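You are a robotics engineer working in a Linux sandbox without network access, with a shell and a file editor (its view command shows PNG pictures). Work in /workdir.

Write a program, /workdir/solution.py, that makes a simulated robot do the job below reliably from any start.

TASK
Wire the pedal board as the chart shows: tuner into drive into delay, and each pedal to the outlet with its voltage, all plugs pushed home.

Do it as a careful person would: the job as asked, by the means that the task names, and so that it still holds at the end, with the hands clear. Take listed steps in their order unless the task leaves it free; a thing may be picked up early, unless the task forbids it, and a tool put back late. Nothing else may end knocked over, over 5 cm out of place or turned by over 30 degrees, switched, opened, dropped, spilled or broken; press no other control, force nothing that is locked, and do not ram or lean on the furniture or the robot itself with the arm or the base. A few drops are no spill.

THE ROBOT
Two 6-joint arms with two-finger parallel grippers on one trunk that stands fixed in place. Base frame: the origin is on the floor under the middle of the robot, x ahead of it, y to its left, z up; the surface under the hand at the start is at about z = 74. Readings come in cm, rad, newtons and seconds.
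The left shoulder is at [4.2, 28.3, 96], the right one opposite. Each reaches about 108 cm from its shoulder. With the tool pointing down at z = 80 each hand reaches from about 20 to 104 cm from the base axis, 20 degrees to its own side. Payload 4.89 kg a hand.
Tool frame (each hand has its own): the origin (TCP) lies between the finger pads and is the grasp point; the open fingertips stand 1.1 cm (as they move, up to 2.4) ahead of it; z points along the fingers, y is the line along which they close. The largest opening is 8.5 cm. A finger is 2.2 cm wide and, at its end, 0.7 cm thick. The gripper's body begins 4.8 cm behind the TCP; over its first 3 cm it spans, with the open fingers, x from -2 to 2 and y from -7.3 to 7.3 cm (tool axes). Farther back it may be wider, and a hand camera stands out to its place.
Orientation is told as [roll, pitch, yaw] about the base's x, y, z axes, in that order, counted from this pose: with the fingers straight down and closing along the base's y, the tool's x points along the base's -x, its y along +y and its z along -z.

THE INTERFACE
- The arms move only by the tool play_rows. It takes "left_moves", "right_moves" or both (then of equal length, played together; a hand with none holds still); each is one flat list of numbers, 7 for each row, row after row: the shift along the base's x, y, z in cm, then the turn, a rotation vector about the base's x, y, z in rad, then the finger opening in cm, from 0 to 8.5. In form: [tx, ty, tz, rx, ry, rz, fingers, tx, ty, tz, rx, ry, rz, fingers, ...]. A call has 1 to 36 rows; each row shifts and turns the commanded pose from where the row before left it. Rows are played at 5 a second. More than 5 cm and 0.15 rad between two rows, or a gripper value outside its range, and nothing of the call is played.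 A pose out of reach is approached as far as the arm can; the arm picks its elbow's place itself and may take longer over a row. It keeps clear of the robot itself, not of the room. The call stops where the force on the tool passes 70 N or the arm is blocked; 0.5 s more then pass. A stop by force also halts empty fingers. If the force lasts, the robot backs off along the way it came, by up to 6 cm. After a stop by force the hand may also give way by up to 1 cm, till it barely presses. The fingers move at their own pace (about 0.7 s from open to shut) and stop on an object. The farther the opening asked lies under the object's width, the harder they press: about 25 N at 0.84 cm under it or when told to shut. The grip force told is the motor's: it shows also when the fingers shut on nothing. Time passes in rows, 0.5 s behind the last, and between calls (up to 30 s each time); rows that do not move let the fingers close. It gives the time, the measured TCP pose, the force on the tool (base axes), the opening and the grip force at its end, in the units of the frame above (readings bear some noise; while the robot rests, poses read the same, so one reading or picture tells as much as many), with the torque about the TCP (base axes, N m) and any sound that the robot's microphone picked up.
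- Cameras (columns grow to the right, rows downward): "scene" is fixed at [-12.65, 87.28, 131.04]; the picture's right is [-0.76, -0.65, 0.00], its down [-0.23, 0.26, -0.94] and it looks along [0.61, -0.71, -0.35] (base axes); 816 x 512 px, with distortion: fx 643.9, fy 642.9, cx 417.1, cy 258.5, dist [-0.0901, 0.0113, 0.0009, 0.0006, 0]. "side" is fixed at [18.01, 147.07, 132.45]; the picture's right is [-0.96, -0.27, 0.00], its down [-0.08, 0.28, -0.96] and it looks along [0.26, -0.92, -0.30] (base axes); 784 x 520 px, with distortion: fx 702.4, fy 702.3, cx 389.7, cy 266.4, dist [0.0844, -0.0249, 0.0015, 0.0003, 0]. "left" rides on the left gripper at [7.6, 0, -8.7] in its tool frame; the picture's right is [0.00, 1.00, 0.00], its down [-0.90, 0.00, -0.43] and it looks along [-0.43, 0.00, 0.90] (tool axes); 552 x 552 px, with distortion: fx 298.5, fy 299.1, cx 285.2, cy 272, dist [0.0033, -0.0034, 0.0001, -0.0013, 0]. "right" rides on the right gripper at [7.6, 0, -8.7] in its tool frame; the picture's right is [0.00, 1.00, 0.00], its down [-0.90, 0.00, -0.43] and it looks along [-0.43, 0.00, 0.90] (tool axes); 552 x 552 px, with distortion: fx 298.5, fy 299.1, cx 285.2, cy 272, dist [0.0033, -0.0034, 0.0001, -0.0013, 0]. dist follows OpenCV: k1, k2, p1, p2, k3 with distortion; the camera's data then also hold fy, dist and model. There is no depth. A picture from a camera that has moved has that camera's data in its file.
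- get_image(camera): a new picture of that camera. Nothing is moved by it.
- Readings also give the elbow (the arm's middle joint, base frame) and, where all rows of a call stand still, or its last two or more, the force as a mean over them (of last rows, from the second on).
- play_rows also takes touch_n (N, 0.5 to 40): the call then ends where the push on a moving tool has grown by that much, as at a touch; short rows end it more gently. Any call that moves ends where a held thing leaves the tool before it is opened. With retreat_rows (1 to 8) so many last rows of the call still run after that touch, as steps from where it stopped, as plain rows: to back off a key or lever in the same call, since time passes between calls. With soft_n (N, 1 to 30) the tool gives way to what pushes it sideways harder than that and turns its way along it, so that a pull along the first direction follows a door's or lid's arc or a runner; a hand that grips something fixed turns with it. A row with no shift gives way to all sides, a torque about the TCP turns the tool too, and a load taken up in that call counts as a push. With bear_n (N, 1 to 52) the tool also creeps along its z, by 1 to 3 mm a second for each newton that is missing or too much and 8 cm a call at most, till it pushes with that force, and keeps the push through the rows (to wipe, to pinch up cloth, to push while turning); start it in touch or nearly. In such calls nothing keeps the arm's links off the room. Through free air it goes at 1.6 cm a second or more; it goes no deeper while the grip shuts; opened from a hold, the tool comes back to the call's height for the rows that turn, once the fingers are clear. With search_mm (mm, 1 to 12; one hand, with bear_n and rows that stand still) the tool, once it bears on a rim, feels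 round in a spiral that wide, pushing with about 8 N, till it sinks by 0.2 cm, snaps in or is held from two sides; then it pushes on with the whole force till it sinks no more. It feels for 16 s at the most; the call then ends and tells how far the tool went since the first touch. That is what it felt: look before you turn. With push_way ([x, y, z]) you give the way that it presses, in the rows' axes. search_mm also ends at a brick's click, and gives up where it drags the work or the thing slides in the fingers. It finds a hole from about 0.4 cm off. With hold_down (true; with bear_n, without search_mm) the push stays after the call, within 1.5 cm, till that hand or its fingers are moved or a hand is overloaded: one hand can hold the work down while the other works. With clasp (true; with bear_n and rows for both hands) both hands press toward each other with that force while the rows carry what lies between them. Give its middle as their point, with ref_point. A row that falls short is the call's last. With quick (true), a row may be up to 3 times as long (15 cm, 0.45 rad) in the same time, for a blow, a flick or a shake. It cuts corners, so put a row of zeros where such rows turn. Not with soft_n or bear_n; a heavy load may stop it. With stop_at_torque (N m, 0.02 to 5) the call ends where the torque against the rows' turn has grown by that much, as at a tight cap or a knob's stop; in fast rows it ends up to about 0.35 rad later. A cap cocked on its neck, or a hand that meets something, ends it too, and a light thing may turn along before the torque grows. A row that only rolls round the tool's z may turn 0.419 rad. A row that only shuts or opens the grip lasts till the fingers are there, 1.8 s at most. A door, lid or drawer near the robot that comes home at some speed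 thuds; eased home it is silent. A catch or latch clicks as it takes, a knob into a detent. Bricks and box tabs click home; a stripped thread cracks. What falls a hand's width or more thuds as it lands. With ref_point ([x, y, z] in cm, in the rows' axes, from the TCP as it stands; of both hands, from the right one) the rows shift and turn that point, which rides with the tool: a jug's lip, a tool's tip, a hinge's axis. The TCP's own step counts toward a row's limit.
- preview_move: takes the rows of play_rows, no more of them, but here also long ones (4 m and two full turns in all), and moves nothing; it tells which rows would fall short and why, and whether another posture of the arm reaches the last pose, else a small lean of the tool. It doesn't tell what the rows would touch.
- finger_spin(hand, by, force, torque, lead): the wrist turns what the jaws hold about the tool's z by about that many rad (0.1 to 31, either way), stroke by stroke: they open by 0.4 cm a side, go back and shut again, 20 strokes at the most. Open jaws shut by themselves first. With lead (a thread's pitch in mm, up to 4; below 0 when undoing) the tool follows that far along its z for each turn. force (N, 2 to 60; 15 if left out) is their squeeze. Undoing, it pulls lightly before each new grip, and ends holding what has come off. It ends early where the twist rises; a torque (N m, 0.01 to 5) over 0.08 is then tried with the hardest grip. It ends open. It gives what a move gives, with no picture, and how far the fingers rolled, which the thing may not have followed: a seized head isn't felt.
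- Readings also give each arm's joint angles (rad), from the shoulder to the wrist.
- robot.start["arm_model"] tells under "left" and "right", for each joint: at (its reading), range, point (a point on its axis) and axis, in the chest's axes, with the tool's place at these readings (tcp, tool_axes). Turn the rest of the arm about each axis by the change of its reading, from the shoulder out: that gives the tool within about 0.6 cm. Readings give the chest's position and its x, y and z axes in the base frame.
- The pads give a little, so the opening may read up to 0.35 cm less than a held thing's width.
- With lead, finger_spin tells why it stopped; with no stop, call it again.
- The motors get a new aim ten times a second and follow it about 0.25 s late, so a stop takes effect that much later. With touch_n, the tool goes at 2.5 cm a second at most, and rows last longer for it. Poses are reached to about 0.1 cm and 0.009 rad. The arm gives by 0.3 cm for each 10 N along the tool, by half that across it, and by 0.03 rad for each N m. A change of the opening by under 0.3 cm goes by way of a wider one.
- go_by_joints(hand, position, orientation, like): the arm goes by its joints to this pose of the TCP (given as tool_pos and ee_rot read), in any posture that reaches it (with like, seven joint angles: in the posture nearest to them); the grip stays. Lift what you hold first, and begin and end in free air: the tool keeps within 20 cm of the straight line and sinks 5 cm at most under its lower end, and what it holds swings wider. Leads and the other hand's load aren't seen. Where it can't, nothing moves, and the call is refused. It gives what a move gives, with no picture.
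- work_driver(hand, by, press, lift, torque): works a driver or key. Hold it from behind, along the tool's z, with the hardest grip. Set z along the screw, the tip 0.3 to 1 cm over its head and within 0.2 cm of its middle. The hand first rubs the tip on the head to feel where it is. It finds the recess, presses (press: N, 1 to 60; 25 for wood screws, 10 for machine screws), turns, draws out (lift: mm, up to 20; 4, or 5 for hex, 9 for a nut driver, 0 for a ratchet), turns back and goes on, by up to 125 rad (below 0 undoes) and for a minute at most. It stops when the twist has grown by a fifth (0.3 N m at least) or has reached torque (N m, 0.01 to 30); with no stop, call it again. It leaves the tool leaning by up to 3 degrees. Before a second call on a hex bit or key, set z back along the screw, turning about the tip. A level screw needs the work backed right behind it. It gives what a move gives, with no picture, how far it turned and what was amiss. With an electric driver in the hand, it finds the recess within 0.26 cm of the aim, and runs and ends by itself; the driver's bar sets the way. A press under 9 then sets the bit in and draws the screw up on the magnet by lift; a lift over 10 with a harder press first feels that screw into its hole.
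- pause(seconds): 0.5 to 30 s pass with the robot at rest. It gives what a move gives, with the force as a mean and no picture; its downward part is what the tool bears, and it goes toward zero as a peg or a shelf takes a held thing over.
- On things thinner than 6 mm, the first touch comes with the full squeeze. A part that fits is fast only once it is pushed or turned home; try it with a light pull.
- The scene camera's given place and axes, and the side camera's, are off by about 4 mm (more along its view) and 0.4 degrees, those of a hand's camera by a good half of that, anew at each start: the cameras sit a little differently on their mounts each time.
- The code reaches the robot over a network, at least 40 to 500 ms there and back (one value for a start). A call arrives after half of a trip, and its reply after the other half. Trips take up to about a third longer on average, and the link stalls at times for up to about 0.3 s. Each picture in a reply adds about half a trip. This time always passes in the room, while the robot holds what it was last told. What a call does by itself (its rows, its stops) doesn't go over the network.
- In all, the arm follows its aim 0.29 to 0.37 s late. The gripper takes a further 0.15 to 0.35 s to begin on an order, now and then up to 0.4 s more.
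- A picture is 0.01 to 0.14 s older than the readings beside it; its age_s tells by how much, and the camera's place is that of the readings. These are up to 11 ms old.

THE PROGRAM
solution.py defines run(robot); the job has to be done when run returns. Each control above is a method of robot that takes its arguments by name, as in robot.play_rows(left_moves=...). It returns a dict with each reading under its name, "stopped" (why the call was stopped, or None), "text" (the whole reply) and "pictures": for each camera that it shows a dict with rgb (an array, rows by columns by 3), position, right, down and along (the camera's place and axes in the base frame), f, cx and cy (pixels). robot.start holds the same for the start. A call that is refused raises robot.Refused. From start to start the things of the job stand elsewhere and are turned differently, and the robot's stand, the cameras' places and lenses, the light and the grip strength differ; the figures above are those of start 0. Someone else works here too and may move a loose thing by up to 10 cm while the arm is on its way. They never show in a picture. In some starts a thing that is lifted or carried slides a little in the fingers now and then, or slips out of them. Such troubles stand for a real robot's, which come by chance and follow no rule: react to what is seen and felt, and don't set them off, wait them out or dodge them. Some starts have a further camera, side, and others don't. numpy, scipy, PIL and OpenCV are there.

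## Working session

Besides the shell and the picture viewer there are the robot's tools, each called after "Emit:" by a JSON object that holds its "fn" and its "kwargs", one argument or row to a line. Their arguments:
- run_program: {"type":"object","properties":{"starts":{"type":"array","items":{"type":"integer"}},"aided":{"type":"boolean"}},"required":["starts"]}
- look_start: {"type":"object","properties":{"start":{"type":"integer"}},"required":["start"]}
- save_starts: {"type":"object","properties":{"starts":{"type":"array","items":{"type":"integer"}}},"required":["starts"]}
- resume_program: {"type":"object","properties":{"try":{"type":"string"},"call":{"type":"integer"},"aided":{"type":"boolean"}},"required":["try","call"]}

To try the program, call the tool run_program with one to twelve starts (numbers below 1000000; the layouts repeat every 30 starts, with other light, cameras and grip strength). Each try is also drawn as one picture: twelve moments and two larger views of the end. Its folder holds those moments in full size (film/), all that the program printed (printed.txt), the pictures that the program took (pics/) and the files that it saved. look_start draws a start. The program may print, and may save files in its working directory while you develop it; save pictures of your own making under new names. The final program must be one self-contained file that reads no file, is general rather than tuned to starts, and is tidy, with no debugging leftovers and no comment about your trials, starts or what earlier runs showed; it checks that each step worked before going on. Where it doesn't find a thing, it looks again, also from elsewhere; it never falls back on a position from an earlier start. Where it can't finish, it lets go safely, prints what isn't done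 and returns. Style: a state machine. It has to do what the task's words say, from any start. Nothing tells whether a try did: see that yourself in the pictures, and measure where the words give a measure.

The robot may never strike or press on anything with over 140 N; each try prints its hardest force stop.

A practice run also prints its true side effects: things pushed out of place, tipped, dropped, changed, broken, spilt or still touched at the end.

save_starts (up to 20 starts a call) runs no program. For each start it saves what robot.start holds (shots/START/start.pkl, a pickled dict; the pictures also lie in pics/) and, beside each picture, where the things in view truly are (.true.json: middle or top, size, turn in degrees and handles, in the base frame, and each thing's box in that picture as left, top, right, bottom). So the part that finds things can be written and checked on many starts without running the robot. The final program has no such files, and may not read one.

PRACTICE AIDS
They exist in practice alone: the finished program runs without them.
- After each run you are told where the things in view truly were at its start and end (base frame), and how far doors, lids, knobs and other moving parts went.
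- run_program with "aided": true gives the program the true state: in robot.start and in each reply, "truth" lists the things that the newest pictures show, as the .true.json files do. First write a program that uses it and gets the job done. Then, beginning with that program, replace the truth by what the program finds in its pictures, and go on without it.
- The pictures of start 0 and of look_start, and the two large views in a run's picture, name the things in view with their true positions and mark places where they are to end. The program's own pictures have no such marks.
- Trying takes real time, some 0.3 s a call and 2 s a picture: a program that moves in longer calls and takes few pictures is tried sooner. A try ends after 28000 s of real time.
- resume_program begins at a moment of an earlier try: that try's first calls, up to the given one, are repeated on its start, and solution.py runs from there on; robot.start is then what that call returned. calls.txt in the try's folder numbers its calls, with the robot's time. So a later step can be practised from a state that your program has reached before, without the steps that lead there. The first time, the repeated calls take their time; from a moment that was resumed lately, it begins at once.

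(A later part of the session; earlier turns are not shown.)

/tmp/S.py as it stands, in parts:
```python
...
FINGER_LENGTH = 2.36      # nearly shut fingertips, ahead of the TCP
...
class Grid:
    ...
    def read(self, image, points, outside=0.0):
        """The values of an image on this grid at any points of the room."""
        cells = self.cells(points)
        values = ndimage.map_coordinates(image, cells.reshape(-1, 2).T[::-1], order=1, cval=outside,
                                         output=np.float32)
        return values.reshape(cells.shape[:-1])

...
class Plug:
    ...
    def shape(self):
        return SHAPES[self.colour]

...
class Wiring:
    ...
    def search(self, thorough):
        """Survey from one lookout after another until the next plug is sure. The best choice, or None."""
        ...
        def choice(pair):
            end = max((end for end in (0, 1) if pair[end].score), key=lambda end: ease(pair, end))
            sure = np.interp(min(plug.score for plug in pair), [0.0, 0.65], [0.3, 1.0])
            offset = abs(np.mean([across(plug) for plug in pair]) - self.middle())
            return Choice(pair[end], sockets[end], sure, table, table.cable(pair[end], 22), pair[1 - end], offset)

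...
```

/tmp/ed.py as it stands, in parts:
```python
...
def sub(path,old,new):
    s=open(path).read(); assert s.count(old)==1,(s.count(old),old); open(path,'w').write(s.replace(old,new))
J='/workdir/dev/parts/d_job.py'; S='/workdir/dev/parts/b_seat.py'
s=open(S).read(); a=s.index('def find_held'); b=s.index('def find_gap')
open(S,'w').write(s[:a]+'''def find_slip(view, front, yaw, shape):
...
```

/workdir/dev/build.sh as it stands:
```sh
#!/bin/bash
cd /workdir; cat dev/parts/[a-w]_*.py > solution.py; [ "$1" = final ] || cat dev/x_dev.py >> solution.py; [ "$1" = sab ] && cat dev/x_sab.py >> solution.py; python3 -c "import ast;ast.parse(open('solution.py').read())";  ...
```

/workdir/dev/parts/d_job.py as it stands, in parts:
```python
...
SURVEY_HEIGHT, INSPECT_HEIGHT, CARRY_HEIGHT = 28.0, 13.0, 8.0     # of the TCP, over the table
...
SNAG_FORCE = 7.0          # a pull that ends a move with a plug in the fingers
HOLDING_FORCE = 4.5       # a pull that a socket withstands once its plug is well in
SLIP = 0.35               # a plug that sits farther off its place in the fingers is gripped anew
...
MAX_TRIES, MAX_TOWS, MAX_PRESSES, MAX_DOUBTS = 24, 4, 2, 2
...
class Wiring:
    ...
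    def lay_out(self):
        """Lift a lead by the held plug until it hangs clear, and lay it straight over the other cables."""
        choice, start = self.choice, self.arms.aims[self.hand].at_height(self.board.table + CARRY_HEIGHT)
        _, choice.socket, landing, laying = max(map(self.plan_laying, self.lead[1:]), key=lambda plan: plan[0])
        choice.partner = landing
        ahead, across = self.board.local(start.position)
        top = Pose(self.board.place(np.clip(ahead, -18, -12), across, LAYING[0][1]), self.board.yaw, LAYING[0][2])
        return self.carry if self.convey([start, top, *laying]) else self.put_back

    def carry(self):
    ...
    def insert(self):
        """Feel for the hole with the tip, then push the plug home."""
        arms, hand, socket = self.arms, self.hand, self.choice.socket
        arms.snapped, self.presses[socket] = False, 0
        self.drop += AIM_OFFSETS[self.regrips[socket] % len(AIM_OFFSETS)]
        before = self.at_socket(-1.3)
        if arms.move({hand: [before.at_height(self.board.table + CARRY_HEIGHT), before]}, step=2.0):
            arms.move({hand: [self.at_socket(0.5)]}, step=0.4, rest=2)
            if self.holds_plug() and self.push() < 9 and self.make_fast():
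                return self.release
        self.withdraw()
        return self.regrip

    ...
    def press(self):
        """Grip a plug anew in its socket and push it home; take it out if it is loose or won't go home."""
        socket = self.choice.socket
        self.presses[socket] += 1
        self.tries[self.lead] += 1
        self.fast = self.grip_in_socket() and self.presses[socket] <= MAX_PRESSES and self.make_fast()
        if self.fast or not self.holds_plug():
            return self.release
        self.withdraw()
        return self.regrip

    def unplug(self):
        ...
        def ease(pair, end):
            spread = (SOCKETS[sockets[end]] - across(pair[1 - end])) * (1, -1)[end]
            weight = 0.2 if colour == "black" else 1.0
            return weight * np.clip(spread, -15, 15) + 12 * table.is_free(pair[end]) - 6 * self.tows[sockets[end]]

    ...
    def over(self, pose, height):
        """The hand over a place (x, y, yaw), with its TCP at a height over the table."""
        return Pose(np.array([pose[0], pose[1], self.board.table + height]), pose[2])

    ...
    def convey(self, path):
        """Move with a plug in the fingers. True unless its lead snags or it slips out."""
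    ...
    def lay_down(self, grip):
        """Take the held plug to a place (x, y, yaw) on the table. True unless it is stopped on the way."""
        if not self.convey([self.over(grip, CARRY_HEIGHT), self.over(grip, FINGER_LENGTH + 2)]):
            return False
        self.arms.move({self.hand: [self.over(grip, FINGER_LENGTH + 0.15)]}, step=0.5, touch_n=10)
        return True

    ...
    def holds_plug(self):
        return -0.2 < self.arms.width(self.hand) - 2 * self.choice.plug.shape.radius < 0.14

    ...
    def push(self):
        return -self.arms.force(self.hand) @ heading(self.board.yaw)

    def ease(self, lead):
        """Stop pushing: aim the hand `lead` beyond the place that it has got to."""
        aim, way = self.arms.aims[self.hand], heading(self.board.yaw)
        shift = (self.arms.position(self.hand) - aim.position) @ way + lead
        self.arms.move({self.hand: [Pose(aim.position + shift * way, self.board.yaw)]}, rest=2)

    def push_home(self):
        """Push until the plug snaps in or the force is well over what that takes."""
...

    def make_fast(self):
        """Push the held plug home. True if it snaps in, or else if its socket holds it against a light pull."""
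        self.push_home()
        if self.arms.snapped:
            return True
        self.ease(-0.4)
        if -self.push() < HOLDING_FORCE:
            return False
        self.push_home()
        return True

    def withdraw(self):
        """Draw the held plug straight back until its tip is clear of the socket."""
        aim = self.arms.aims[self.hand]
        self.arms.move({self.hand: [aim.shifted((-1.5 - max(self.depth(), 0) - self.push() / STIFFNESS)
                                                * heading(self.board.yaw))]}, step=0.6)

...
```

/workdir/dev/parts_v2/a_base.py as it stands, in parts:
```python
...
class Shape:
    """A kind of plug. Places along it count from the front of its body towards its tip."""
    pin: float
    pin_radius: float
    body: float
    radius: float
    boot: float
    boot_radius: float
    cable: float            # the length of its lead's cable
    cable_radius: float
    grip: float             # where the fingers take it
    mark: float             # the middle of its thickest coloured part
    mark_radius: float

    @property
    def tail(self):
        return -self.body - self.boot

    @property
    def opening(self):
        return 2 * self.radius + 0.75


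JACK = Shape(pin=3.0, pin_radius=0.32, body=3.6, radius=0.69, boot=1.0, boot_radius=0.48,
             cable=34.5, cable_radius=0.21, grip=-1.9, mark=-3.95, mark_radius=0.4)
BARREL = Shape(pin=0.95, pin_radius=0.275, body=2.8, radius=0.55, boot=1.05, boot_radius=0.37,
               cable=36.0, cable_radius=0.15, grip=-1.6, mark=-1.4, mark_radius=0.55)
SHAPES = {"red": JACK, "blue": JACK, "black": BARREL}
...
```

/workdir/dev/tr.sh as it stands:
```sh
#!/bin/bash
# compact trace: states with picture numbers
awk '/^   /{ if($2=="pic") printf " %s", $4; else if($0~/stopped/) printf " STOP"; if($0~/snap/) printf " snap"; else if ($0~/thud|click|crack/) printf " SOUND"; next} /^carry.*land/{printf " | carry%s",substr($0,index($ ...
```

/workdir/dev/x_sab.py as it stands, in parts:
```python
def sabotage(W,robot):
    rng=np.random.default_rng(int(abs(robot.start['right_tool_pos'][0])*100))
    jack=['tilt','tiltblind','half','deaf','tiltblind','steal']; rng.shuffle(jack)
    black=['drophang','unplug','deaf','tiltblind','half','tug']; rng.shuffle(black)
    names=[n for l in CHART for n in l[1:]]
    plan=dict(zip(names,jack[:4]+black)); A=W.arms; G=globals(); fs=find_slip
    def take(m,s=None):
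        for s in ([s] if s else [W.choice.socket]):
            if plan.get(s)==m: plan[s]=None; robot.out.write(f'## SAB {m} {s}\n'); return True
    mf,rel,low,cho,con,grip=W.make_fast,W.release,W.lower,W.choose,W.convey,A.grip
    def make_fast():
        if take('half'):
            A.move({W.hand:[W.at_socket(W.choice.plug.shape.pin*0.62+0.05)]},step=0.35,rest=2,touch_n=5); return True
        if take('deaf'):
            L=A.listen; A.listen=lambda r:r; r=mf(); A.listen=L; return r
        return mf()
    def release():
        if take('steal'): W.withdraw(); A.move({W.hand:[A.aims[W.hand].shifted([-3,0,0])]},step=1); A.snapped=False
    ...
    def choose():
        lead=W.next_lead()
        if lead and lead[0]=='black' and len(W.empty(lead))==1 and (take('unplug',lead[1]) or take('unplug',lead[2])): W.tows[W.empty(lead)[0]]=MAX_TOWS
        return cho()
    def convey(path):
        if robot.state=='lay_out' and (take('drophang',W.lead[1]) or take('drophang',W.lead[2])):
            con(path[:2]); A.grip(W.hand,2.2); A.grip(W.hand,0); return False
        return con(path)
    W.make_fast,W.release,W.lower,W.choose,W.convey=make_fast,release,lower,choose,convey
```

```bash
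cd /workdir; cat > /tmp/ed3.py <<'E'
exec(open('/tmp/ed.py').read().split("s=open(S)")[0])
sub(J,"HOLDING_FORCE = 4.5       # a pull that a socket withstands once its plug is well in","HOLDING_FORCE = 2.5       # a pull that a plug withstands once it is in its socket")
sub(J,'''            if self.holds_plug() and self.push() < 9 and self.make_fast():
                return self.release
''','''            if self.holds_plug() and self.push() < 9:
                self.push_home()
                if arms.snapped or self.resists_pull():
                    return self.release
''')
sub(J,'''self.presses[socket] <= MAX_PRESSES and self.make_fast()
        if self.fast or not self.holds_plug():
            return self.release
        self.withdraw()
        return self.regrip
''','''self.presses[socket] <= MAX_PRESSES and self.resists_pull()
        if self.fast:
            self.push_home()
        elif self.holds_plug():
            self.withdraw()
            return self.regrip
        return self.release
''')
s=open(J).read(); a=s.index('    def make_fast(self'); b=s.index('    def withdraw(self)')
open(J,'w').write(s[:a]+'''    def resists_pull(self):
        """Pull lightly on the held plug. True if a socket holds it back."""
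        self.ease(-0.35)
        return -self.push() > HOLDING_FORCE

'''+s[b:])
sub(J,'''        if not self.convey([self.over(grip, CARRY_HEIGHT), self.over(grip, FINGER_LENGTH + 2)]):
            return False
''','''        if not self.convey([self.over(grip, CARRY_HEIGHT)]):
            return False
''')
sub(J,'''        return self.carry if self.convey([start, top, *laying]) else self.put_back
''','''        if not self.convey([start, top, *laying]):
            return self.put_back
        for socket in self.lead[1:]:
            self.tows[socket] = 0
        return self.carry
''')
X='/workdir/dev/x_sab.py'
sub(X,"W.make_fast,W.release,W.lower,W.choose,W.convey,A.grip","W.push_home,W.release,W.lower,W.choose,W.convey,A.grip")
sub(X,"W.make_fast,W.release,W.lower,W.choose,W.convey=make_fast","W.push_home,W.release,W.lower,W.choose,W.convey=make_fast")
E
python3 /tmp/ed3.py; dev/build.sh sab; sed -n '/def lay_out/,/def check/p' dev/parts/d_job.py
```

```text
1642 solution.py
    def lay_out(self):
        """Lift a lead by the held plug until it hangs clear, and lay it straight over the other cables."""
        choice, start = self.choice, self.arms.aims[self.hand].at_height(self.board.table + CARRY_HEIGHT)
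        _, choice.socket, landing, laying = max(map(self.plan_laying, self.lead[1:]), key=lambda plan: plan[0])
        choice.partner = landing
        ahead, across = self.board.local(start.position)
        top = Pose(self.board.place(np.clip(ahead, -18, -12), across, LAYING[0][1]), self.board.yaw, LAYING[0][2])
        if not self.convey([start, top, *laying]):
            return self.put_back
        for socket in self.lead[1:]:
            self.tows[socket] = 0
        return self.carry

    def carry(self):
        """Bring the plug in line with its socket, and see how it sits in the fingers."""
        arms, hand, shape = self.arms, self.hand, self.choice.plug.shape
        path = [arms.aims[hand].at_height(self.board.table + CARRY_HEIGHT)]
        ahead, across = self.board.local(path[0].position)
        if ahead > -6 and abs(across) > PLATE_HALF_WIDTH - 2:
            path.append(path[0].shifted((-9 - ahead) * heading(self.board.yaw)))
        doubtful = self.seated() and self.choice.sure < 1 and shape is BARREL
        self.doubts[self.lead] += bool(doubtful)
        ready = self.reach(hand, self.choice.socket) > 0.7 and not (doubtful and self.doubts[self.lead] <= MAX_DOUBTS)
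        if ready:
            back = 10.5 if shape is BARREL else 14.5
            path.append(Pose(self.board.place(-back, SOCKETS[self.choice.socket], CARRY_HEIGHT), self.board.yaw))
        if not self.convey(path):
            return self.put_back
        if not (ready and self.holds_plug()):
            return self.set_down
        front = arms.position(hand) - shape.grip * heading(self.board.yaw) - self.drop * UP
        slip, skew = find_slip(arms.look(hand), front, self.board.yaw, shape)
        self.slip = np.clip(slip, -0.5, 0.5)
        return self.insert if max(abs(slip), skew) < SLIP * (1 + self.regrips[self.choice.socket]) else self.regrip

    def insert(self):
        """Feel for the hole with the tip, then push the plug home."""
        arms, hand, socket = self.arms, self.hand, self.choice.socket
        arms.snapped, self.presses[socket] = False, 0
        self.drop += AIM_OFFSETS[self.regrips[socket] % len(AIM_OFFSETS)]
        before = self.at_socket(-1.3)
        if arms.move({hand: [before.at_height(self.board.table + CARRY_HEIGHT), before]}, step=2.0):
            arms.move({hand: [self.at_socket(0.5)]}, step=0.4, rest=2)
            if self.holds_plug() and self.push() < 9:
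                self.push_home()
                if arms.snapped or self.resists_pull():
                    return self.release
        self.withdraw()
        return self.regrip

    def release(self):
        """Let go of the plug in its socket; it is home if it snapped in."""
        socket = self.choice.socket
        self.ease(0.1)
        self.let_go(self.choice.plug.shape.opening + 0.1)
        if not self.arms.snapped:
            return self.verify
        self.filled[socket] = self.choice.plug.colour
        if self.choice.partner:
            self.centres[self.lead] = (SOCKETS[socket] + self.board.local(self.choice.partner.front)[1]) / 2
        print(f"{socket}: home")
        return self.choose

    def verify(self):
        """Look at a plug that gave no snap. It is home once it was pressed and shows no gap."""
        plug, socket = self.choice.plug, self.choice.socket
        gap = self.gaps([socket], HOME_GAP)[socket]
        if self.presses[socket] and (self.fast if gap is None else gap < HOME_GAP):
            self.filled[socket] = plug.colour
            print(f"{socket}: home")
            return self.choose
        if self.presses[socket] and gap is None or self.tries[self.lead] >= MAX_TRIES:
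            return self.choose
        plug.front = self.board.socket(socket) - max(gap or 0.0, 0.0) * heading(self.board.yaw)
        plug.yaw = self.board.yaw
        return self.press

    def press(self):
        """Grip a plug anew in its socket and push it home; take it out if it is loose or won't go home."""
        socket = self.choice.socket
        self.presses[socket] += 1
        self.tries[self.lead] += 1
        self.fast = self.grip_in_socket() and self.presses[socket] <= MAX_PRESSES and self.resists_pull()
        if self.fast:
            self.push_home()
        elif self.holds_plug():
            self.withdraw()
            return self.regrip
        return self.release

    def unplug(self):
        """Take the seated plug of a tangled power lead out again, to lay the lead out anew."""
        socket = self.seated()
        for name in self.lead[1:]:
            self.tows[name] = self.presses[name] = 0
        self.choice = self.reopen(socket)
        if not (self.grip_in_socket() and self.holds_plug()):
            return self.release
        self.withdraw()
        return self.lay_out

    def put_back(self):
        """A move with a plug was stopped: unless the plug has slipped out, return it to where it lay."""
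        plug = self.choice.plug
        if self.arms.grip(self.hand, 0) > 0.12:
            self.tows[self.choice.socket] = MAX_TOWS
            ahead, across = self.board.local(plug.grip())
            self.lay_down([*self.board.place(min(ahead, -8), across, 0)[:2], plug.yaw])
        self.let_go(plug.shape.opening + 0.4)
        return self.choose

    def regrip(self):
        """The plug sits askew in the fingers or didn't go in: it is to be tried again with a new grip."""
        self.regrips[self.choice.socket] += 1
        return self.set_down

    def set_down(self):
        """Lay the held plug on a free place in front of its socket, to be gripped anew."""
        table, plug, socket = self.choice.table, self.choice.plug, self.choice.socket
        spots = lattice(np.arange(-22.0, -7), SOCKETS[socket] + np.arange(-24.0, 25), [0.0])
        places = self.board.place(spots[:, :1], spots[:, 1:2], 0.0)
        grips = np.column_stack([places[:, :2], np.full(len(places), self.board.yaw)])
        inserter = max(HANDS, key=lambda hand: self.reach(hand, socket))
        room = table.room(plug, table.cable(plug, 15))
        merit = (self.spot_merit(table, room, plug.shape, grips) - self.strain(grips, LEASH)
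                 - 0.08 * np.hypot(spots[:, 0] + 11, spots[:, 1] - SOCKETS[socket])
                 - [9 * (self.arms.slack(inserter, self.over(grip, CARRY_HEIGHT)) < 2) for grip in grips])
        grip = grips[np.argmax(merit)]
        if not (self.convey([self.arms.aims[self.hand].at_height(self.board.table + CARRY_HEIGHT)])
                and self.lay_down(grip)):
            return self.put_back
        self.let_go(plug.shape.opening + 0.4)
        self.centres[self.lead] = (SOCKETS[socket] + self.board.local(grip)[1]) / 2
        return self.choose

    # States: the end ---------------------------------------------------------------------------

    def check(self):
```

Emit:
{"fn": "run_program", "kwargs": {
  "starts": [32,34,36,39]
}}

```text
start 32: the program ran to its end; ended at 1137 s after 452 calls; force stops 0; side effects: none; picture: runs/020_start32/film.png
truly, at the start (base frame, cm): red patch lead middle [58.0, 17.3, 74.3]; jack plug middle [70.3, 20.9, 74.7], turned -96.0 degrees; jack plug middle [69.3, 11.3, 74.7], turned -96.0 degrees; blue patch lead middle [51.1, -5.8, 74.4]; jack plug middle [61.2, 1.8, 74.7], turned -77.0 degrees; jack plug middle [63.8, -7.4, 74.7], turned -74.0 degrees; power lead middle [65.6, 42.0, 74.2]; power plug middle [77.3, 40.0, 74.6], turned -123.0 degrees; power plug middle [72.1, 32.0, 74.6], turned -123.0 degrees; power lead middle [53.4, 3.2, 74.2]; power plug middle [64.8, 6.4, 74.6], turned -97.0 degrees; power plug middle [63.4, -3.1, 74.6], turned -94.0 degrees; power lead middle [52.7, -21.8, 74.2]; power plug middle [61.7, -14.1, 74.6], turned -73.0 degrees; power plug middle [64.5, -23.3, 74.6], turned -73.0 degrees
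truly, at the end (base frame, cm): red patch lead middle [64.1, 13.7, 77.5]; jack plug middle [75.7, 18.0, 77.4], turned -89.0 degrees; jack plug middle [75.7, 11.8, 77.4], turned -90.0 degrees; blue patch lead middle [64.8, -4.1, 75.9]; jack plug middle [75.7, 5.8, 77.4], turned -90.0 degrees; jack plug middle [75.7, -13.8, 77.4], turned -90.0 degrees; power lead middle [65.6, 9.7, 75.7]; power plug middle [75.1, 21.0, 77.4], turned -90.0 degrees; power plug middle [75.1, -1.0, 77.4], turned -90.0 degrees; power lead middle [64.7, 1.4, 75.7]; power plug middle [75.1, -7.0, 77.4], turned -90.0 degrees; power plug middle [75.1, 8.8, 77.4], turned 90.0 degrees; power lead middle [64.5, -10.3, 75.8]; power plug middle [75.0, -4.0, 77.5], turned -90.0 degrees; power plug middle [75.1, -16.8, 77.4], turned -90.0 degrees
All ten plugs are home.
1136.7 {'regrip': 5, 'set_down': 5, 'uncover': 2, 'tow': 2, 'put_back': 2, 'verify': 8, 'press': 4, 'lay_out': 6, 'unplug': 1}

start 34: the program ran to its end; ended at 1168 s after 426 calls; force stops 0; side effects: none; picture: runs/020_start34/film.png
truly, at the start (base frame, cm): red patch lead middle [66.5, 4.6, 74.4]; jack plug middle [76.9, 12.0, 74.7], turned -77.0 degrees; jack plug middle [79.2, 2.6, 74.7], turned -77.0 degrees; blue patch lead middle [66.8, -13.8, 74.3]; jack plug middle [78.5, -8.6, 74.7], turned -88.0 degrees; jack plug middle [78.8, -18.2, 74.7], turned -88.0 degrees; power lead middle [56.3, 16.1, 73.7]; power plug middle [61.7, 26.7, 74.6], turned -52.0 degrees; power plug middle [67.7, 19.2, 74.6], turned -52.0 degrees; power lead middle [66.6, 2.5, 74.2]; power plug middle [77.6, 6.8, 74.6], turned -92.0 degrees; power plug middle [77.2, -2.8, 74.6], turned -92.0 degrees; power lead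 middle [62.7, -32.4, 74.2]; power plug middle [70.6, -23.5, 74.6], turned -66.0 degrees; power plug middle [74.6, -32.2, 74.6], turned -66.0 degrees
truly, at the end (base frame, cm): red patch lead middle [74.0, 15.0, 75.7]; jack plug middle [85.7, 18.0, 77.4], turned -90.0 degrees; jack plug middle [85.7, 11.8, 77.4], turned -90.0 degrees; blue patch lead middle [74.9, -3.8, 75.7]; jack plug middle [85.7, 5.8, 77.4], turned -90.0 degrees; jack plug middle [85.7, -13.8, 77.4], turned -90.0 degrees; power lead middle [75.4, 9.9, 76.2]; power plug middle [85.1, 21.0, 77.3], turned -90.0 degrees; power plug middle [85.1, -1.0, 77.4], turned -90.0 degrees; power lead middle [74.7, 1.0, 75.6]; power plug middle [85.1, 8.8, 77.4], turned -90.0 degrees; power plug middle [85.1, -7.0, 77.4], turned -90.0 degrees; power lead middle [74.5, -9.8, 76.7]; power plug middle [85.1, -16.8, 77.4], turned -90.0 degrees; power plug middle [85.1, -4.0, 77.3], turned 89.0 degrees
All ten plugs are home.
1168.0 {'verify': 11, 'press': 6, 'regrip': 3, 'set_down': 3, 'lay_out': 6, 'unplug': 1, 'put_back': 1, 'uncover': 1, 'tow': 1}

start 36: the program ran to its end; ended at 1198 s after 476 calls; force stops 0; side effects: none; picture: runs/020_start36/film.png
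truly, at the start (base frame, cm): red patch lead middle [47.0, -1.0, 74.4]; jack plug middle [59.0, 3.4, 74.7], turned -92.0 degrees; jack plug middle [58.6, -6.2, 74.7], turned -91.0 degrees; blue patch lead middle [46.9, -18.1, 74.5]; jack plug middle [59.7, -17.9, 74.7], turned -111.0 degrees; jack plug middle [56.3, -26.8, 74.7], turned -111.0 degrees; power lead middle [48.1, 22.6, 74.2]; power plug middle [58.5, 28.2, 74.6], turned -85.0 degrees; power plug middle [59.3, 18.7, 74.6], turned -85.0 degrees; power lead middle [48.2, -10.1, 74.2]; power plug middle [57.0, -2.1, 74.6], turned -74.0 degrees; power plug middle [59.9, -11.3, 74.6], turned -72.0 degrees; power lead middle [54.1, -23.2, 74.2]; power plug middle [65.9, -23.0, 74.6], turned -113.0 degrees; power plug middle [62.3, -31.8, 74.6], turned -113.0 degrees
truly, at the end (base frame, cm): red patch lead middle [59.0, 5.0, 75.7]; jack plug middle [70.7, 8.0, 77.4], turned -90.0 degrees; jack plug middle [70.7, 1.8, 77.4], turned -91.0 degrees; blue patch lead middle [59.9, -13.8, 75.7]; jack plug middle [70.7, -4.2, 77.4], turned -90.0 degrees; jack plug middle [70.7, -23.8, 77.4], turned -90.0 degrees; power lead middle [60.4, -0.1, 76.3]; power plug middle [70.1, 11.0, 77.4], turned -90.0 degrees; power plug middle [70.1, -11.0, 77.5], turned -89.0 degrees; power lead middle [60.1, -10.3, 75.4]; power plug middle [70.1, -17.0, 77.4], turned -90.0 degrees; power plug middle [70.1, -1.2, 77.4], turned -91.0 degrees; power lead middle [59.6, -20.1, 76.0]; power plug middle [70.1, -26.8, 77.4], turned -90.0 degrees; power plug middle [70.1, -14.0, 77.4], turned -90.0 degrees
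All ten plugs are home.
1197.5 {'verify': 12, 'press': 6, 'regrip': 3, 'set_down': 4, 'pluck': 1, 'lay_out': 5, 'unplug': 1, 'uncover': 4, 'put_back': 1, 'tow': 3}

start 39: the program ran to its end; ended at 1087 s after 432 calls; force stops 0; side effects: none; picture: runs/020_start39/film.png
truly, at the start (base frame, cm): red patch lead middle [58.6, 19.6, 74.3]; jack plug middle [71.2, 21.4, 74.7], turned -104.0 degrees; jack plug middle [69.0, 12.1, 74.7], turned -104.0 degrees; blue patch lead middle [57.8, -10.6, 74.3]; jack plug middle [70.1, -7.5, 74.7], turned -98.0 degrees; jack plug middle [68.9, -17.0, 74.7], turned -98.0 degrees; power lead middle [60.5, 30.1, 74.2]; power plug middle [71.1, 35.3, 74.6], turned -88.0 degrees; power plug middle [71.5, 25.7, 74.6], turned -88.0 degrees; power lead middle [60.3, 2.2, 74.2]; power plug middle [71.2, 6.8, 74.6], turned -91.0 degrees; power plug middle [71.1, -2.8, 74.6], turned -91.0 degrees; power lead middle [52.7, -23.4, 74.0]; power plug middle [59.2, -13.5, 74.6], turned -57.0 degrees; power plug middle [64.4, -21.4, 74.6], turned -57.0 degrees
truly, at the end (base frame, cm): red patch lead middle [69.0, 14.7, 75.7]; jack plug middle [80.7, 18.0, 77.4], turned -90.0 degrees; jack plug middle [80.7, 11.8, 77.4], turned -90.0 degrees; blue patch lead middle [69.9, -3.9, 75.6]; jack plug middle [80.7, 5.8, 77.4], turned -90.0 degrees; jack plug middle [80.7, -13.8, 77.4], turned -90.0 degrees; power lead middle [70.4, 9.9, 76.2]; power plug middle [80.1, 21.0, 77.4], turned -90.0 degrees; power plug middle [80.1, -1.0, 77.3], turned -91.0 degrees; power lead middle [69.8, 0.4, 75.5]; power plug middle [80.1, 8.8, 77.4], turned -90.0 degrees; power plug middle [80.1, -7.0, 77.4], turned -90.0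 degrees; power lead middle [69.4, -10.1, 76.2]; power plug middle [80.1, -4.0, 77.4], turned -90.0 degrees; power plug middle [80.1, -16.8, 77.4], turned 90.0 degrees
All ten plugs are home.
1086.9 {'regrip': 5, 'set_down': 5, 'verify': 8, 'press': 4, 'lay_out': 6, 'unplug': 1, 'put_back': 1, 'uncover': 1, 'tow': 1}
```

```bash
cd /workdir; for s in 32 39 36; do echo == $s; dev/tr.sh 020_start$s | sed -E 's/ (red|blue|black) \[[^]]*\] yaw [-0-9.]+ sc [0-9.]+ sure [0-9.]+//g; s/ t=[0-9.]+//g; s/ drop [0-9.]+//g' | cut -c1-420; done; for s in 32 34 36 39; do awk '/^press/{n=0;p=1;next} /^[a-z]/{p=0} p&&/^   /{n++; if(n==5) print $0}' runs/020_start$s/trace.txt | cut -c1-100; done
```

```text
== 32
 | find_board  #1 #2 | find_sockets  #3 | measure_sockets  #4 #5 #6 #7 #8 #9 #10 #11
choose  #12 | inspect  drive in #13 | grasp | ## SAB tilt drive in | ## pitch -0.25 | carry #14 | regrip | set_down
choose  #15 | inspect  drive in #16 | grasp | carry #17 | insert seat -0.07 snap | release | ## drive in: home
choose  #18 | inspect  tuner out #19 | grasp | ## SAB tiltblind tuner out | ## pitch 0.28 | carry #20 | ## hidden [0.47 1.47] | insert seat 0.00 | regrip | set_down STOP
choose  #21 | inspect  tuner out #22 | uncover | tow #23
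choose  #24 | inspect  tuner out #25 | grasp | carry STOP | put_back
choose  #26 | inspect  tuner out #27 | grasp | carry #28 | insert seat -0.13 snap | release | ## tuner out: home
choose  #29 | inspect  delay in #30 | grasp | ## SAB tiltblind delay in | ## pitch -0.25 STOP
choose  #31 | inspect  delay in #32 | grasp | carry #33 | ## hidden [0.08 0.03] | insert seat 0.00 snap | release | ## delay in: home
choose  #34 | inspect  drive out #35 | grasp | carry #36 | regrip | set_down
choose  #37 | inspect  drive out #38 | grasp | carry #39 | insert seat 0.20 snap | release | ## SAB steal drive out | verify drive out #40 #41 | press drive out | release | verify drive out #42 #43
choose  | check  #44 #45 | verify drive in #46 | press drive in | release | verify drive in #47 | ## drive in: home
choose  #48 | inspect  drive out #49 | uncover | tow #50
choose  #51 | inspect  drive out #52 | grasp | carry #53 | insert seat -0.06 snap | release | ## drive out: home
choose  #54 | inspect  supply 18V #55 | grasp | lay_out | ## SAB drophang supply 18V STOP | put_back
choose  #56 | inspect  drive 18V #57 | grasp | lay_out | carry land [52.5 17. ] #58 | insert seat -0.10 snap | release | ## supply 18V: home
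choose  #59 | inspect  drive 18V #60 | grasp | carry #61 | insert seat -0.07 | ## SAB deaf drive 18V snap | release | verify drive 18V #62 | press drive 18V | release | verify drive 18V #63 | ## drive 18V: home
choose  #64 | inspect  supply 12V #65 | grasp | lay_out | carry land [ 65.4 -35. ] #66 | insert seat 0.02 | ## SAB half supply 12V | regrip | set_down
choose  #67 | inspect  supply 12V #68 | grasp | lay_out | carry land [ 65.4 -27. ] #69 | insert seat 0.03 snap | release | ## supply 12V: home
choose  #70 | inspect  delay 12V #71 | grasp | ## SAB tiltblind delay 12V | ## pitch 0.28 | carry #72 | ## hidden [0.05 0.15] | insert seat 0.00 | regrip | set_down
choose  #73 | inspect  delay 12V #74 | grasp | carry #75 | insert seat -0.24 snap | release | ## delay 12V: home
choose  #76 #77 | inspect  supply 9V #78 | grasp | lay_out | carry land [64.5 31. ] #79 | insert seat -0.01 snap | release | ## SAB tug supply 9V | ## supply 9V: home
choose  | ## SAB unplug tuner 9V | unplug  | lay_out | carry land [52.5 17. ] #80 | insert seat 0.02 snap | release | ## supply 9V: home
choose  | check  #81 #82 #83 | verify supply 9V #84 | press supply 9V | release | verify supply 9V #85 | ## supply 9V: home
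choose  #86 | inspect  tuner 9V #87 | grasp | carry #88 | insert seat 0.12 snap | release | ## tuner 9V: home
choose  | check  #89 #90 #91 #92 | finish  | ## All ten plugs are home.
== 39
 | find_board  #1 #2 | find_sockets  #3 | measure_sockets  #4 #5 #6 #7 #8 #9 #10 #11
choose  #12 | inspect  drive in #13 | grasp | carry #14 | insert seat -0.03 | ## SAB half drive in STOP | regrip | set_down
choose  #15 | inspect  drive in #16 | grasp | carry #17 | insert seat -0.09 snap | release | ## drive in: home
choose  #18 | inspect  tuner out #19 | grasp | ## SAB tilt tuner out | ## pitch 0.28 | carry #20 | insert seat -0.19 | regrip | set_down STOP
choose  #21 | inspect  tuner out #22 | grasp | carry #23 | insert seat -0.01 snap | release | ## tuner out: home
choose  #24 | inspect  drive out #25 | grasp | carry #26 | insert seat 0.08 snap | release | ## SAB steal drive out | verify drive out #27 #28 | press drive out | release | verify drive out #29 #30
choose  | check  #31
choose  #32 | inspect  drive out #33 | grasp | carry #34 | insert seat -0.03 snap | release | ## drive out: home
choose  #35 | inspect  delay in #36 | grasp | ## SAB tiltblind delay in | ## pitch 0.28 | carry #37 | ## hidden [-0.19  0.27] | insert seat 0.00 | regrip | set_down STOP
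choose  #38 | inspect  delay in #39 | grasp | carry #40 | insert seat -0.04 snap | release | ## delay in: home
choose  #41 | inspect  supply 18V #42 | grasp | lay_out | carry land [57.5 11. ] #43 | insert seat -0.04 | ## SAB deaf supply 18V snap | release | verify supply 18V #44 | press supply 18V | release | verify supply 18V #45 | ## supply 18V: home
choose  #46 | inspect  drive 18V #47 | grasp | ## SAB tiltblind drive 18V | ## pitch -0.25 | carry #48 | ## hidden [-0.12  0.36] | insert seat 0.00 | regrip | set_down STOP
choose  #49 | inspect  drive 18V #50 | grasp | carry #51 | insert seat -0.22 snap | release | ## drive 18V: home
choose  #52 | inspect  delay 12V #53 | grasp | lay_out | carry land [ 69.4 -34. ] #54 | insert seat -0.24 | ## SAB half supply 12V | regrip | set_down
choose  #55 | inspect  supply 12V #56 | grasp | lay_out | carry land [ 69.4 -26. ] #57 | insert seat -0.03 snap | release | ## supply 12V: home
choose  | ## SAB unplug delay 12V | unplug  | lay_out | carry land [57.5  9.2] #58 | insert seat 0.03 snap | release | ## delay 12V: home
choose  | check  #59 #60 #61
choose  #62 | inspect  supply 12V #63 | grasp | carry #64 | insert seat -0.09 snap | release | ## supply 12V: home
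choose  #65 | inspect  supply 9V #66 | grasp | lay_out | ## SAB drophang supply 9V SOUND | put_back
choose  #67 | inspect  supply 9V #68 | uncover | tow #69
choose  #70 | inspect  tuner 9V #71 | grasp | lay_out | carry land [70.5 31. ] #72 | insert seat 0.06 STOP snap | release | ## supply 9V: home
choose  #73 | inspect  tuner 9V #74 | grasp | carry #75 | insert seat -0.07 snap | release | ## SAB tug tuner 9V | ## tuner 9V: home
choose  | check  #76 #77 #78 #79 | verify supply 9V #80 | press supply 9V STOP | release | verify supply 9V #81 | ## supply 9V: home
choose  | check  #82 #83 #84 #85 | verify tuner 9V #86 | press tuner 9V | release | verify tuner 9V #87 | ## tuner 9V: home
choose  | check  #88 #89 #90 #91 | finish  | ## All ten plugs are home.
== 36
 | find_board  #1 #2 | find_sockets  #3 | measure_sockets  #4 #5 #6 #7 #8 #9 #10 #11
choose  #12 | inspect  tuner out #13 | grasp | carry #14 | insert seat -0.06 | ## SAB deaf tuner out snap | release | verify tuner out #15 | press tuner out STOP | release | verify tuner out #16 | ## tuner out: home
choose  #17 | inspect  drive in #18 | grasp | ## SAB tiltblind drive in | ## pitch 0.28 | carry #19 | ## hidden [-0.15  0.18] | insert seat 0.00 | regrip | set_down STOP
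choose  #20 | inspect  drive in #21 | grasp | carry #22 | insert seat -0.01 snap | release | ## drive in: home
choose  #23 | inspect  delay in #24 | grasp | carry #25 | insert seat 0.14 snap | release | ## SAB steal delay in | verify delay in #26 #27 | press delay in | release | verify delay in #28 #29
choose  | check  #30
choose  #31 | inspect  drive out #32 | grasp | ## SAB tilt drive out | ## pitch 0.28 | carry #33 | regrip | set_down STOP
choose  #34 | inspect  drive out #35 | grasp | carry #36 | insert seat -0.04 snap | release | ## drive out: home
choose  #37 | inspect  delay in #38 | pluck | set_down
choose  #39 | inspect  delay in #40 | grasp | carry #41 | insert seat 0.05 snap | release | ## delay in: home
choose  #42 | inspect  supply 18V #43 | grasp | lay_out | carry land [47.5  5. ] #44 | insert seat -0.24 snap | release | ## supply 18V: home
choose  | ## SAB unplug supply 18V | unplug  | lay_out | carry land [ 50.5 -28.2] #45 | insert seat -0.10 snap | release | ## drive 18V: home
choose  | check  #46 #47 #48
choose  #49 | inspect  supply 18V #50 | uncover #51
choose  #52 | inspect  supply 18V #53 | grasp | carry #54 | insert seat -0.13 snap | release | ## supply 18V: home
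choose  #55 | inspect  delay 12V #56 | grasp | lay_out | carry land [ 60.5 -44. ] #57 | insert seat -0.09 | ## SAB deaf supply 12V snap | release | verify supply 12V #58 | press supply 12V | release | verify supply 12V #59 | ## supply 12V: home
choose  #60 | inspect  delay 12V #61 | grasp | carry #62 | insert seat -0.18 | ## SAB half delay 12V | regrip | set_down
choose  #63 | inspect  delay 12V #64 | grasp | carry #65 | insert seat -0.09 snap | release | ## delay 12V: home
choose  #66 | inspect  supply 9V #67 | grasp | lay_out | ## SAB drophang supply 9V SOUND | put_back
choose  #68 #69 | inspect  supply 9V #70 | uncover | tow #71
choose  #72 | inspect  tuner 9V #73 | uncover | tow #74 STOP
choose  #75 | inspect  supply 9V #76 | uncover | tow #77
choose  #78 | inspect  tuner 9V #79 | grasp | lay_out | carry land [59.5 21. ] #80 | insert seat 0.06 snap | release | ## supply 9V: home
choose  #81 | inspect  tuner 9V #82 | grasp | carry #83 | insert seat -0.22 snap | release | ## SAB tug tuner 9V | ## tuner 9V: home
choose  | check  #84 #85 #86 #87 | verify drive 18V #88 | press drive 18V | release | verify drive 18V #89 | ## drive 18V: home
choose  | check  #90 #91 #92 #93 | verify drive out #94 | press drive out STOP | release | verify drive out #95 | ## drive out: home
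choose  | check  #96 #97 #98 #99 | verify tuner 9V #100 | press tuner 9V STOP | release | verify tuner 9V #101 | ## tuner 9V: home
choose  | check  #102 #103 #104 #105 | finish  | ## All ten plugs are home.
   197 l [74.26, 11.74, 79.13] 0.00 F[10.57, 3.09, -0.01] w1.41  
   290 l [74.61, 8.8, 79.42] 0.00 F[7.15, 0.09, 0.28] w1.11  
   419 r [74.49, -1.08, 79.17] 0.00 F[6.98, 6.68, 0.02] w1.14  
   160 r [84.52, -13.82, 79.03] -0.00 F[9.91, -0.05, 0.22] w1.37  
   197 r [83.79, -6.96, 79.16] 0.00 F[0.36, -0.36, 0.23] w1.18  
   360 l [84.76, 21.0, 79.36] -0.00 F[7.13, -1.54, 0.56] w1.14  
   384 r [84.61, -4.04, 79.03] 0.00 F[7.07, 2.83, -0.14] w1.18  
   408 l [84.74, 21.02, 79.12] -0.00 F[7.21, -4.44, 0.21] w1.17  
   46 l [69.39, 8.05, 79.1] -0.01 F[10.26, -3.27, 0.21] w1.38  
   273 r [69.67, -14.0, 79.25] -0.00 F[7.18, 1.72, -0.31] w1.16  
   411 r [69.87, -1.22, 79.05] 0.00 F[6.31, 0.63, 0.12] w1.17  
   433 r [69.55, -4.17, 79.04] 0.00 F[8.9, -0.65, -0.03] w1.38  
   458 l [69.59, 11.0, 79.09] 0.00 F[6.96, -0.3, -0.1] w1.18  
   198 r [79.7, -7.02, 79.12] 0.00 F[6.77, 4.17, -0.22] w1.13  
   390 r [79.57, -0.99, 79.11] -0.00 F[6.94, -0.79, 0.1] w1.13  
   415 l [79.92, 20.97, 79.26] 0.00 F[6.86, 2.15, 0.44] w1.16  
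```

```bash
cd /workdir; cat > dev/t27.py <<'E'
import glob,re,sys,numpy as np
R={'jack':[],'black':[]}
for f in sorted(glob.glob('/workdir/runs/0[012][0-9]_*/trace.txt')):
    r=f.split('/')[-2]
    if int(r[:3])<8: continue
    L=open(f).read().split('\n')
    for i,l in enumerate(L):
        if l.startswith('insert'):
            j=i+1
            while j<len(L) and L[j].startswith('   '): j+=1
            body=L[i+1:j]
            if len(body)<2: continue
            F=-float(re.search(r'F\[(.*?),',body[1]).group(1)); ok='snap' in ''.join(body[:4]) or 'SAB' in L[j]
            nominal='seat [0. 0. 0.]' in l or '[' not in l.split('seat')[1]
            if nominal or not ok: R['black' if 'black' in l else 'jack'].append((F,ok,r))
for k,v in R.items():
    print(k,'ok',np.round(np.percentile([x[0] for x in v if x[1]],[5,50,90,97,99,100]),1),sum(x[1] for x in v)); print('  bad',sorted((x[0],x[2]) for x in v if not x[1]))
E
python3 dev/t27.py
```

```text
jack ok [-0.2  0.2  0.9  1.7  2.2  4.2] 218
  bad [(-0.32, '013_start22'), (0.14, '019_start33'), (1.9, '019_start35'), (2.02, '019_start35'), (6.26, '020_start32'), (7.69, '019_start44'), (8.5, '019_start40'), (9.37, '008_start40'), (9.45, '019_start40'), (9.58, '020_start36'), (10.13, '020_start39'), (12.74, '020_start39'), (14.3, '017_start100'), (14.39, '019_start31')]
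black ok [2.  3.5 4.5 5.3 6.1 8. ] 312
  bad [(2.22, '013_start26'), (2.69, '020_start39'), (4.43, '019_start31'), (10.14, '019_start44'), (10.79, '020_start32'), (11.77, '019_start33'), (11.89, '020_start39'), (14.05, '011_start68')]
```

```bash
cd /workdir; cat > /tmp/ed4.py <<'E'
exec(open('/tmp/ed.py').read().split("s=open(S)")[0])
A='/workdir/dev/parts/a_base.py'
sub(A,"    mark_radius: float\n","    mark_radius: float\n    entry_force: float      # more than this means that its tip has missed the hole\n")
sub(A,"mark=-3.95, mark_radius=0.4)","mark=-3.95, mark_radius=0.4, entry_force=5.0)")
sub(A,"mark=-1.4, mark_radius=0.55)","mark=-1.4, mark_radius=0.55, entry_force=8.5)")
sub(J,"self.push() < 9:","self.push() < self.choice.plug.shape.entry_force:")
E
python3 /tmp/ed4.py; dev/build.sh; cat > dev/judge.py <<'E'
# paste-free judge is not possible (truth is only in the tool's reply); this lists remedies and sounds for each run
import sys,glob,re
for p in sorted(glob.glob(f'/workdir/runs/{sys.argv[1]}_*')):
    t=open(p+'/trace.txt').read(); st=re.findall(r'^([a-z_]+) t=',t,re.M)
    print(p.split('/')[-1],{k:st.count(k) for k in('pluck','uncover','tow','put_back','unplug','regrip','set_down','press') if k in st},'left tool',t.count('left the tool'),'thud',t.count('thud'),'pop',t.count(' pop'))
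E
```

```text
1599 solution.py
```

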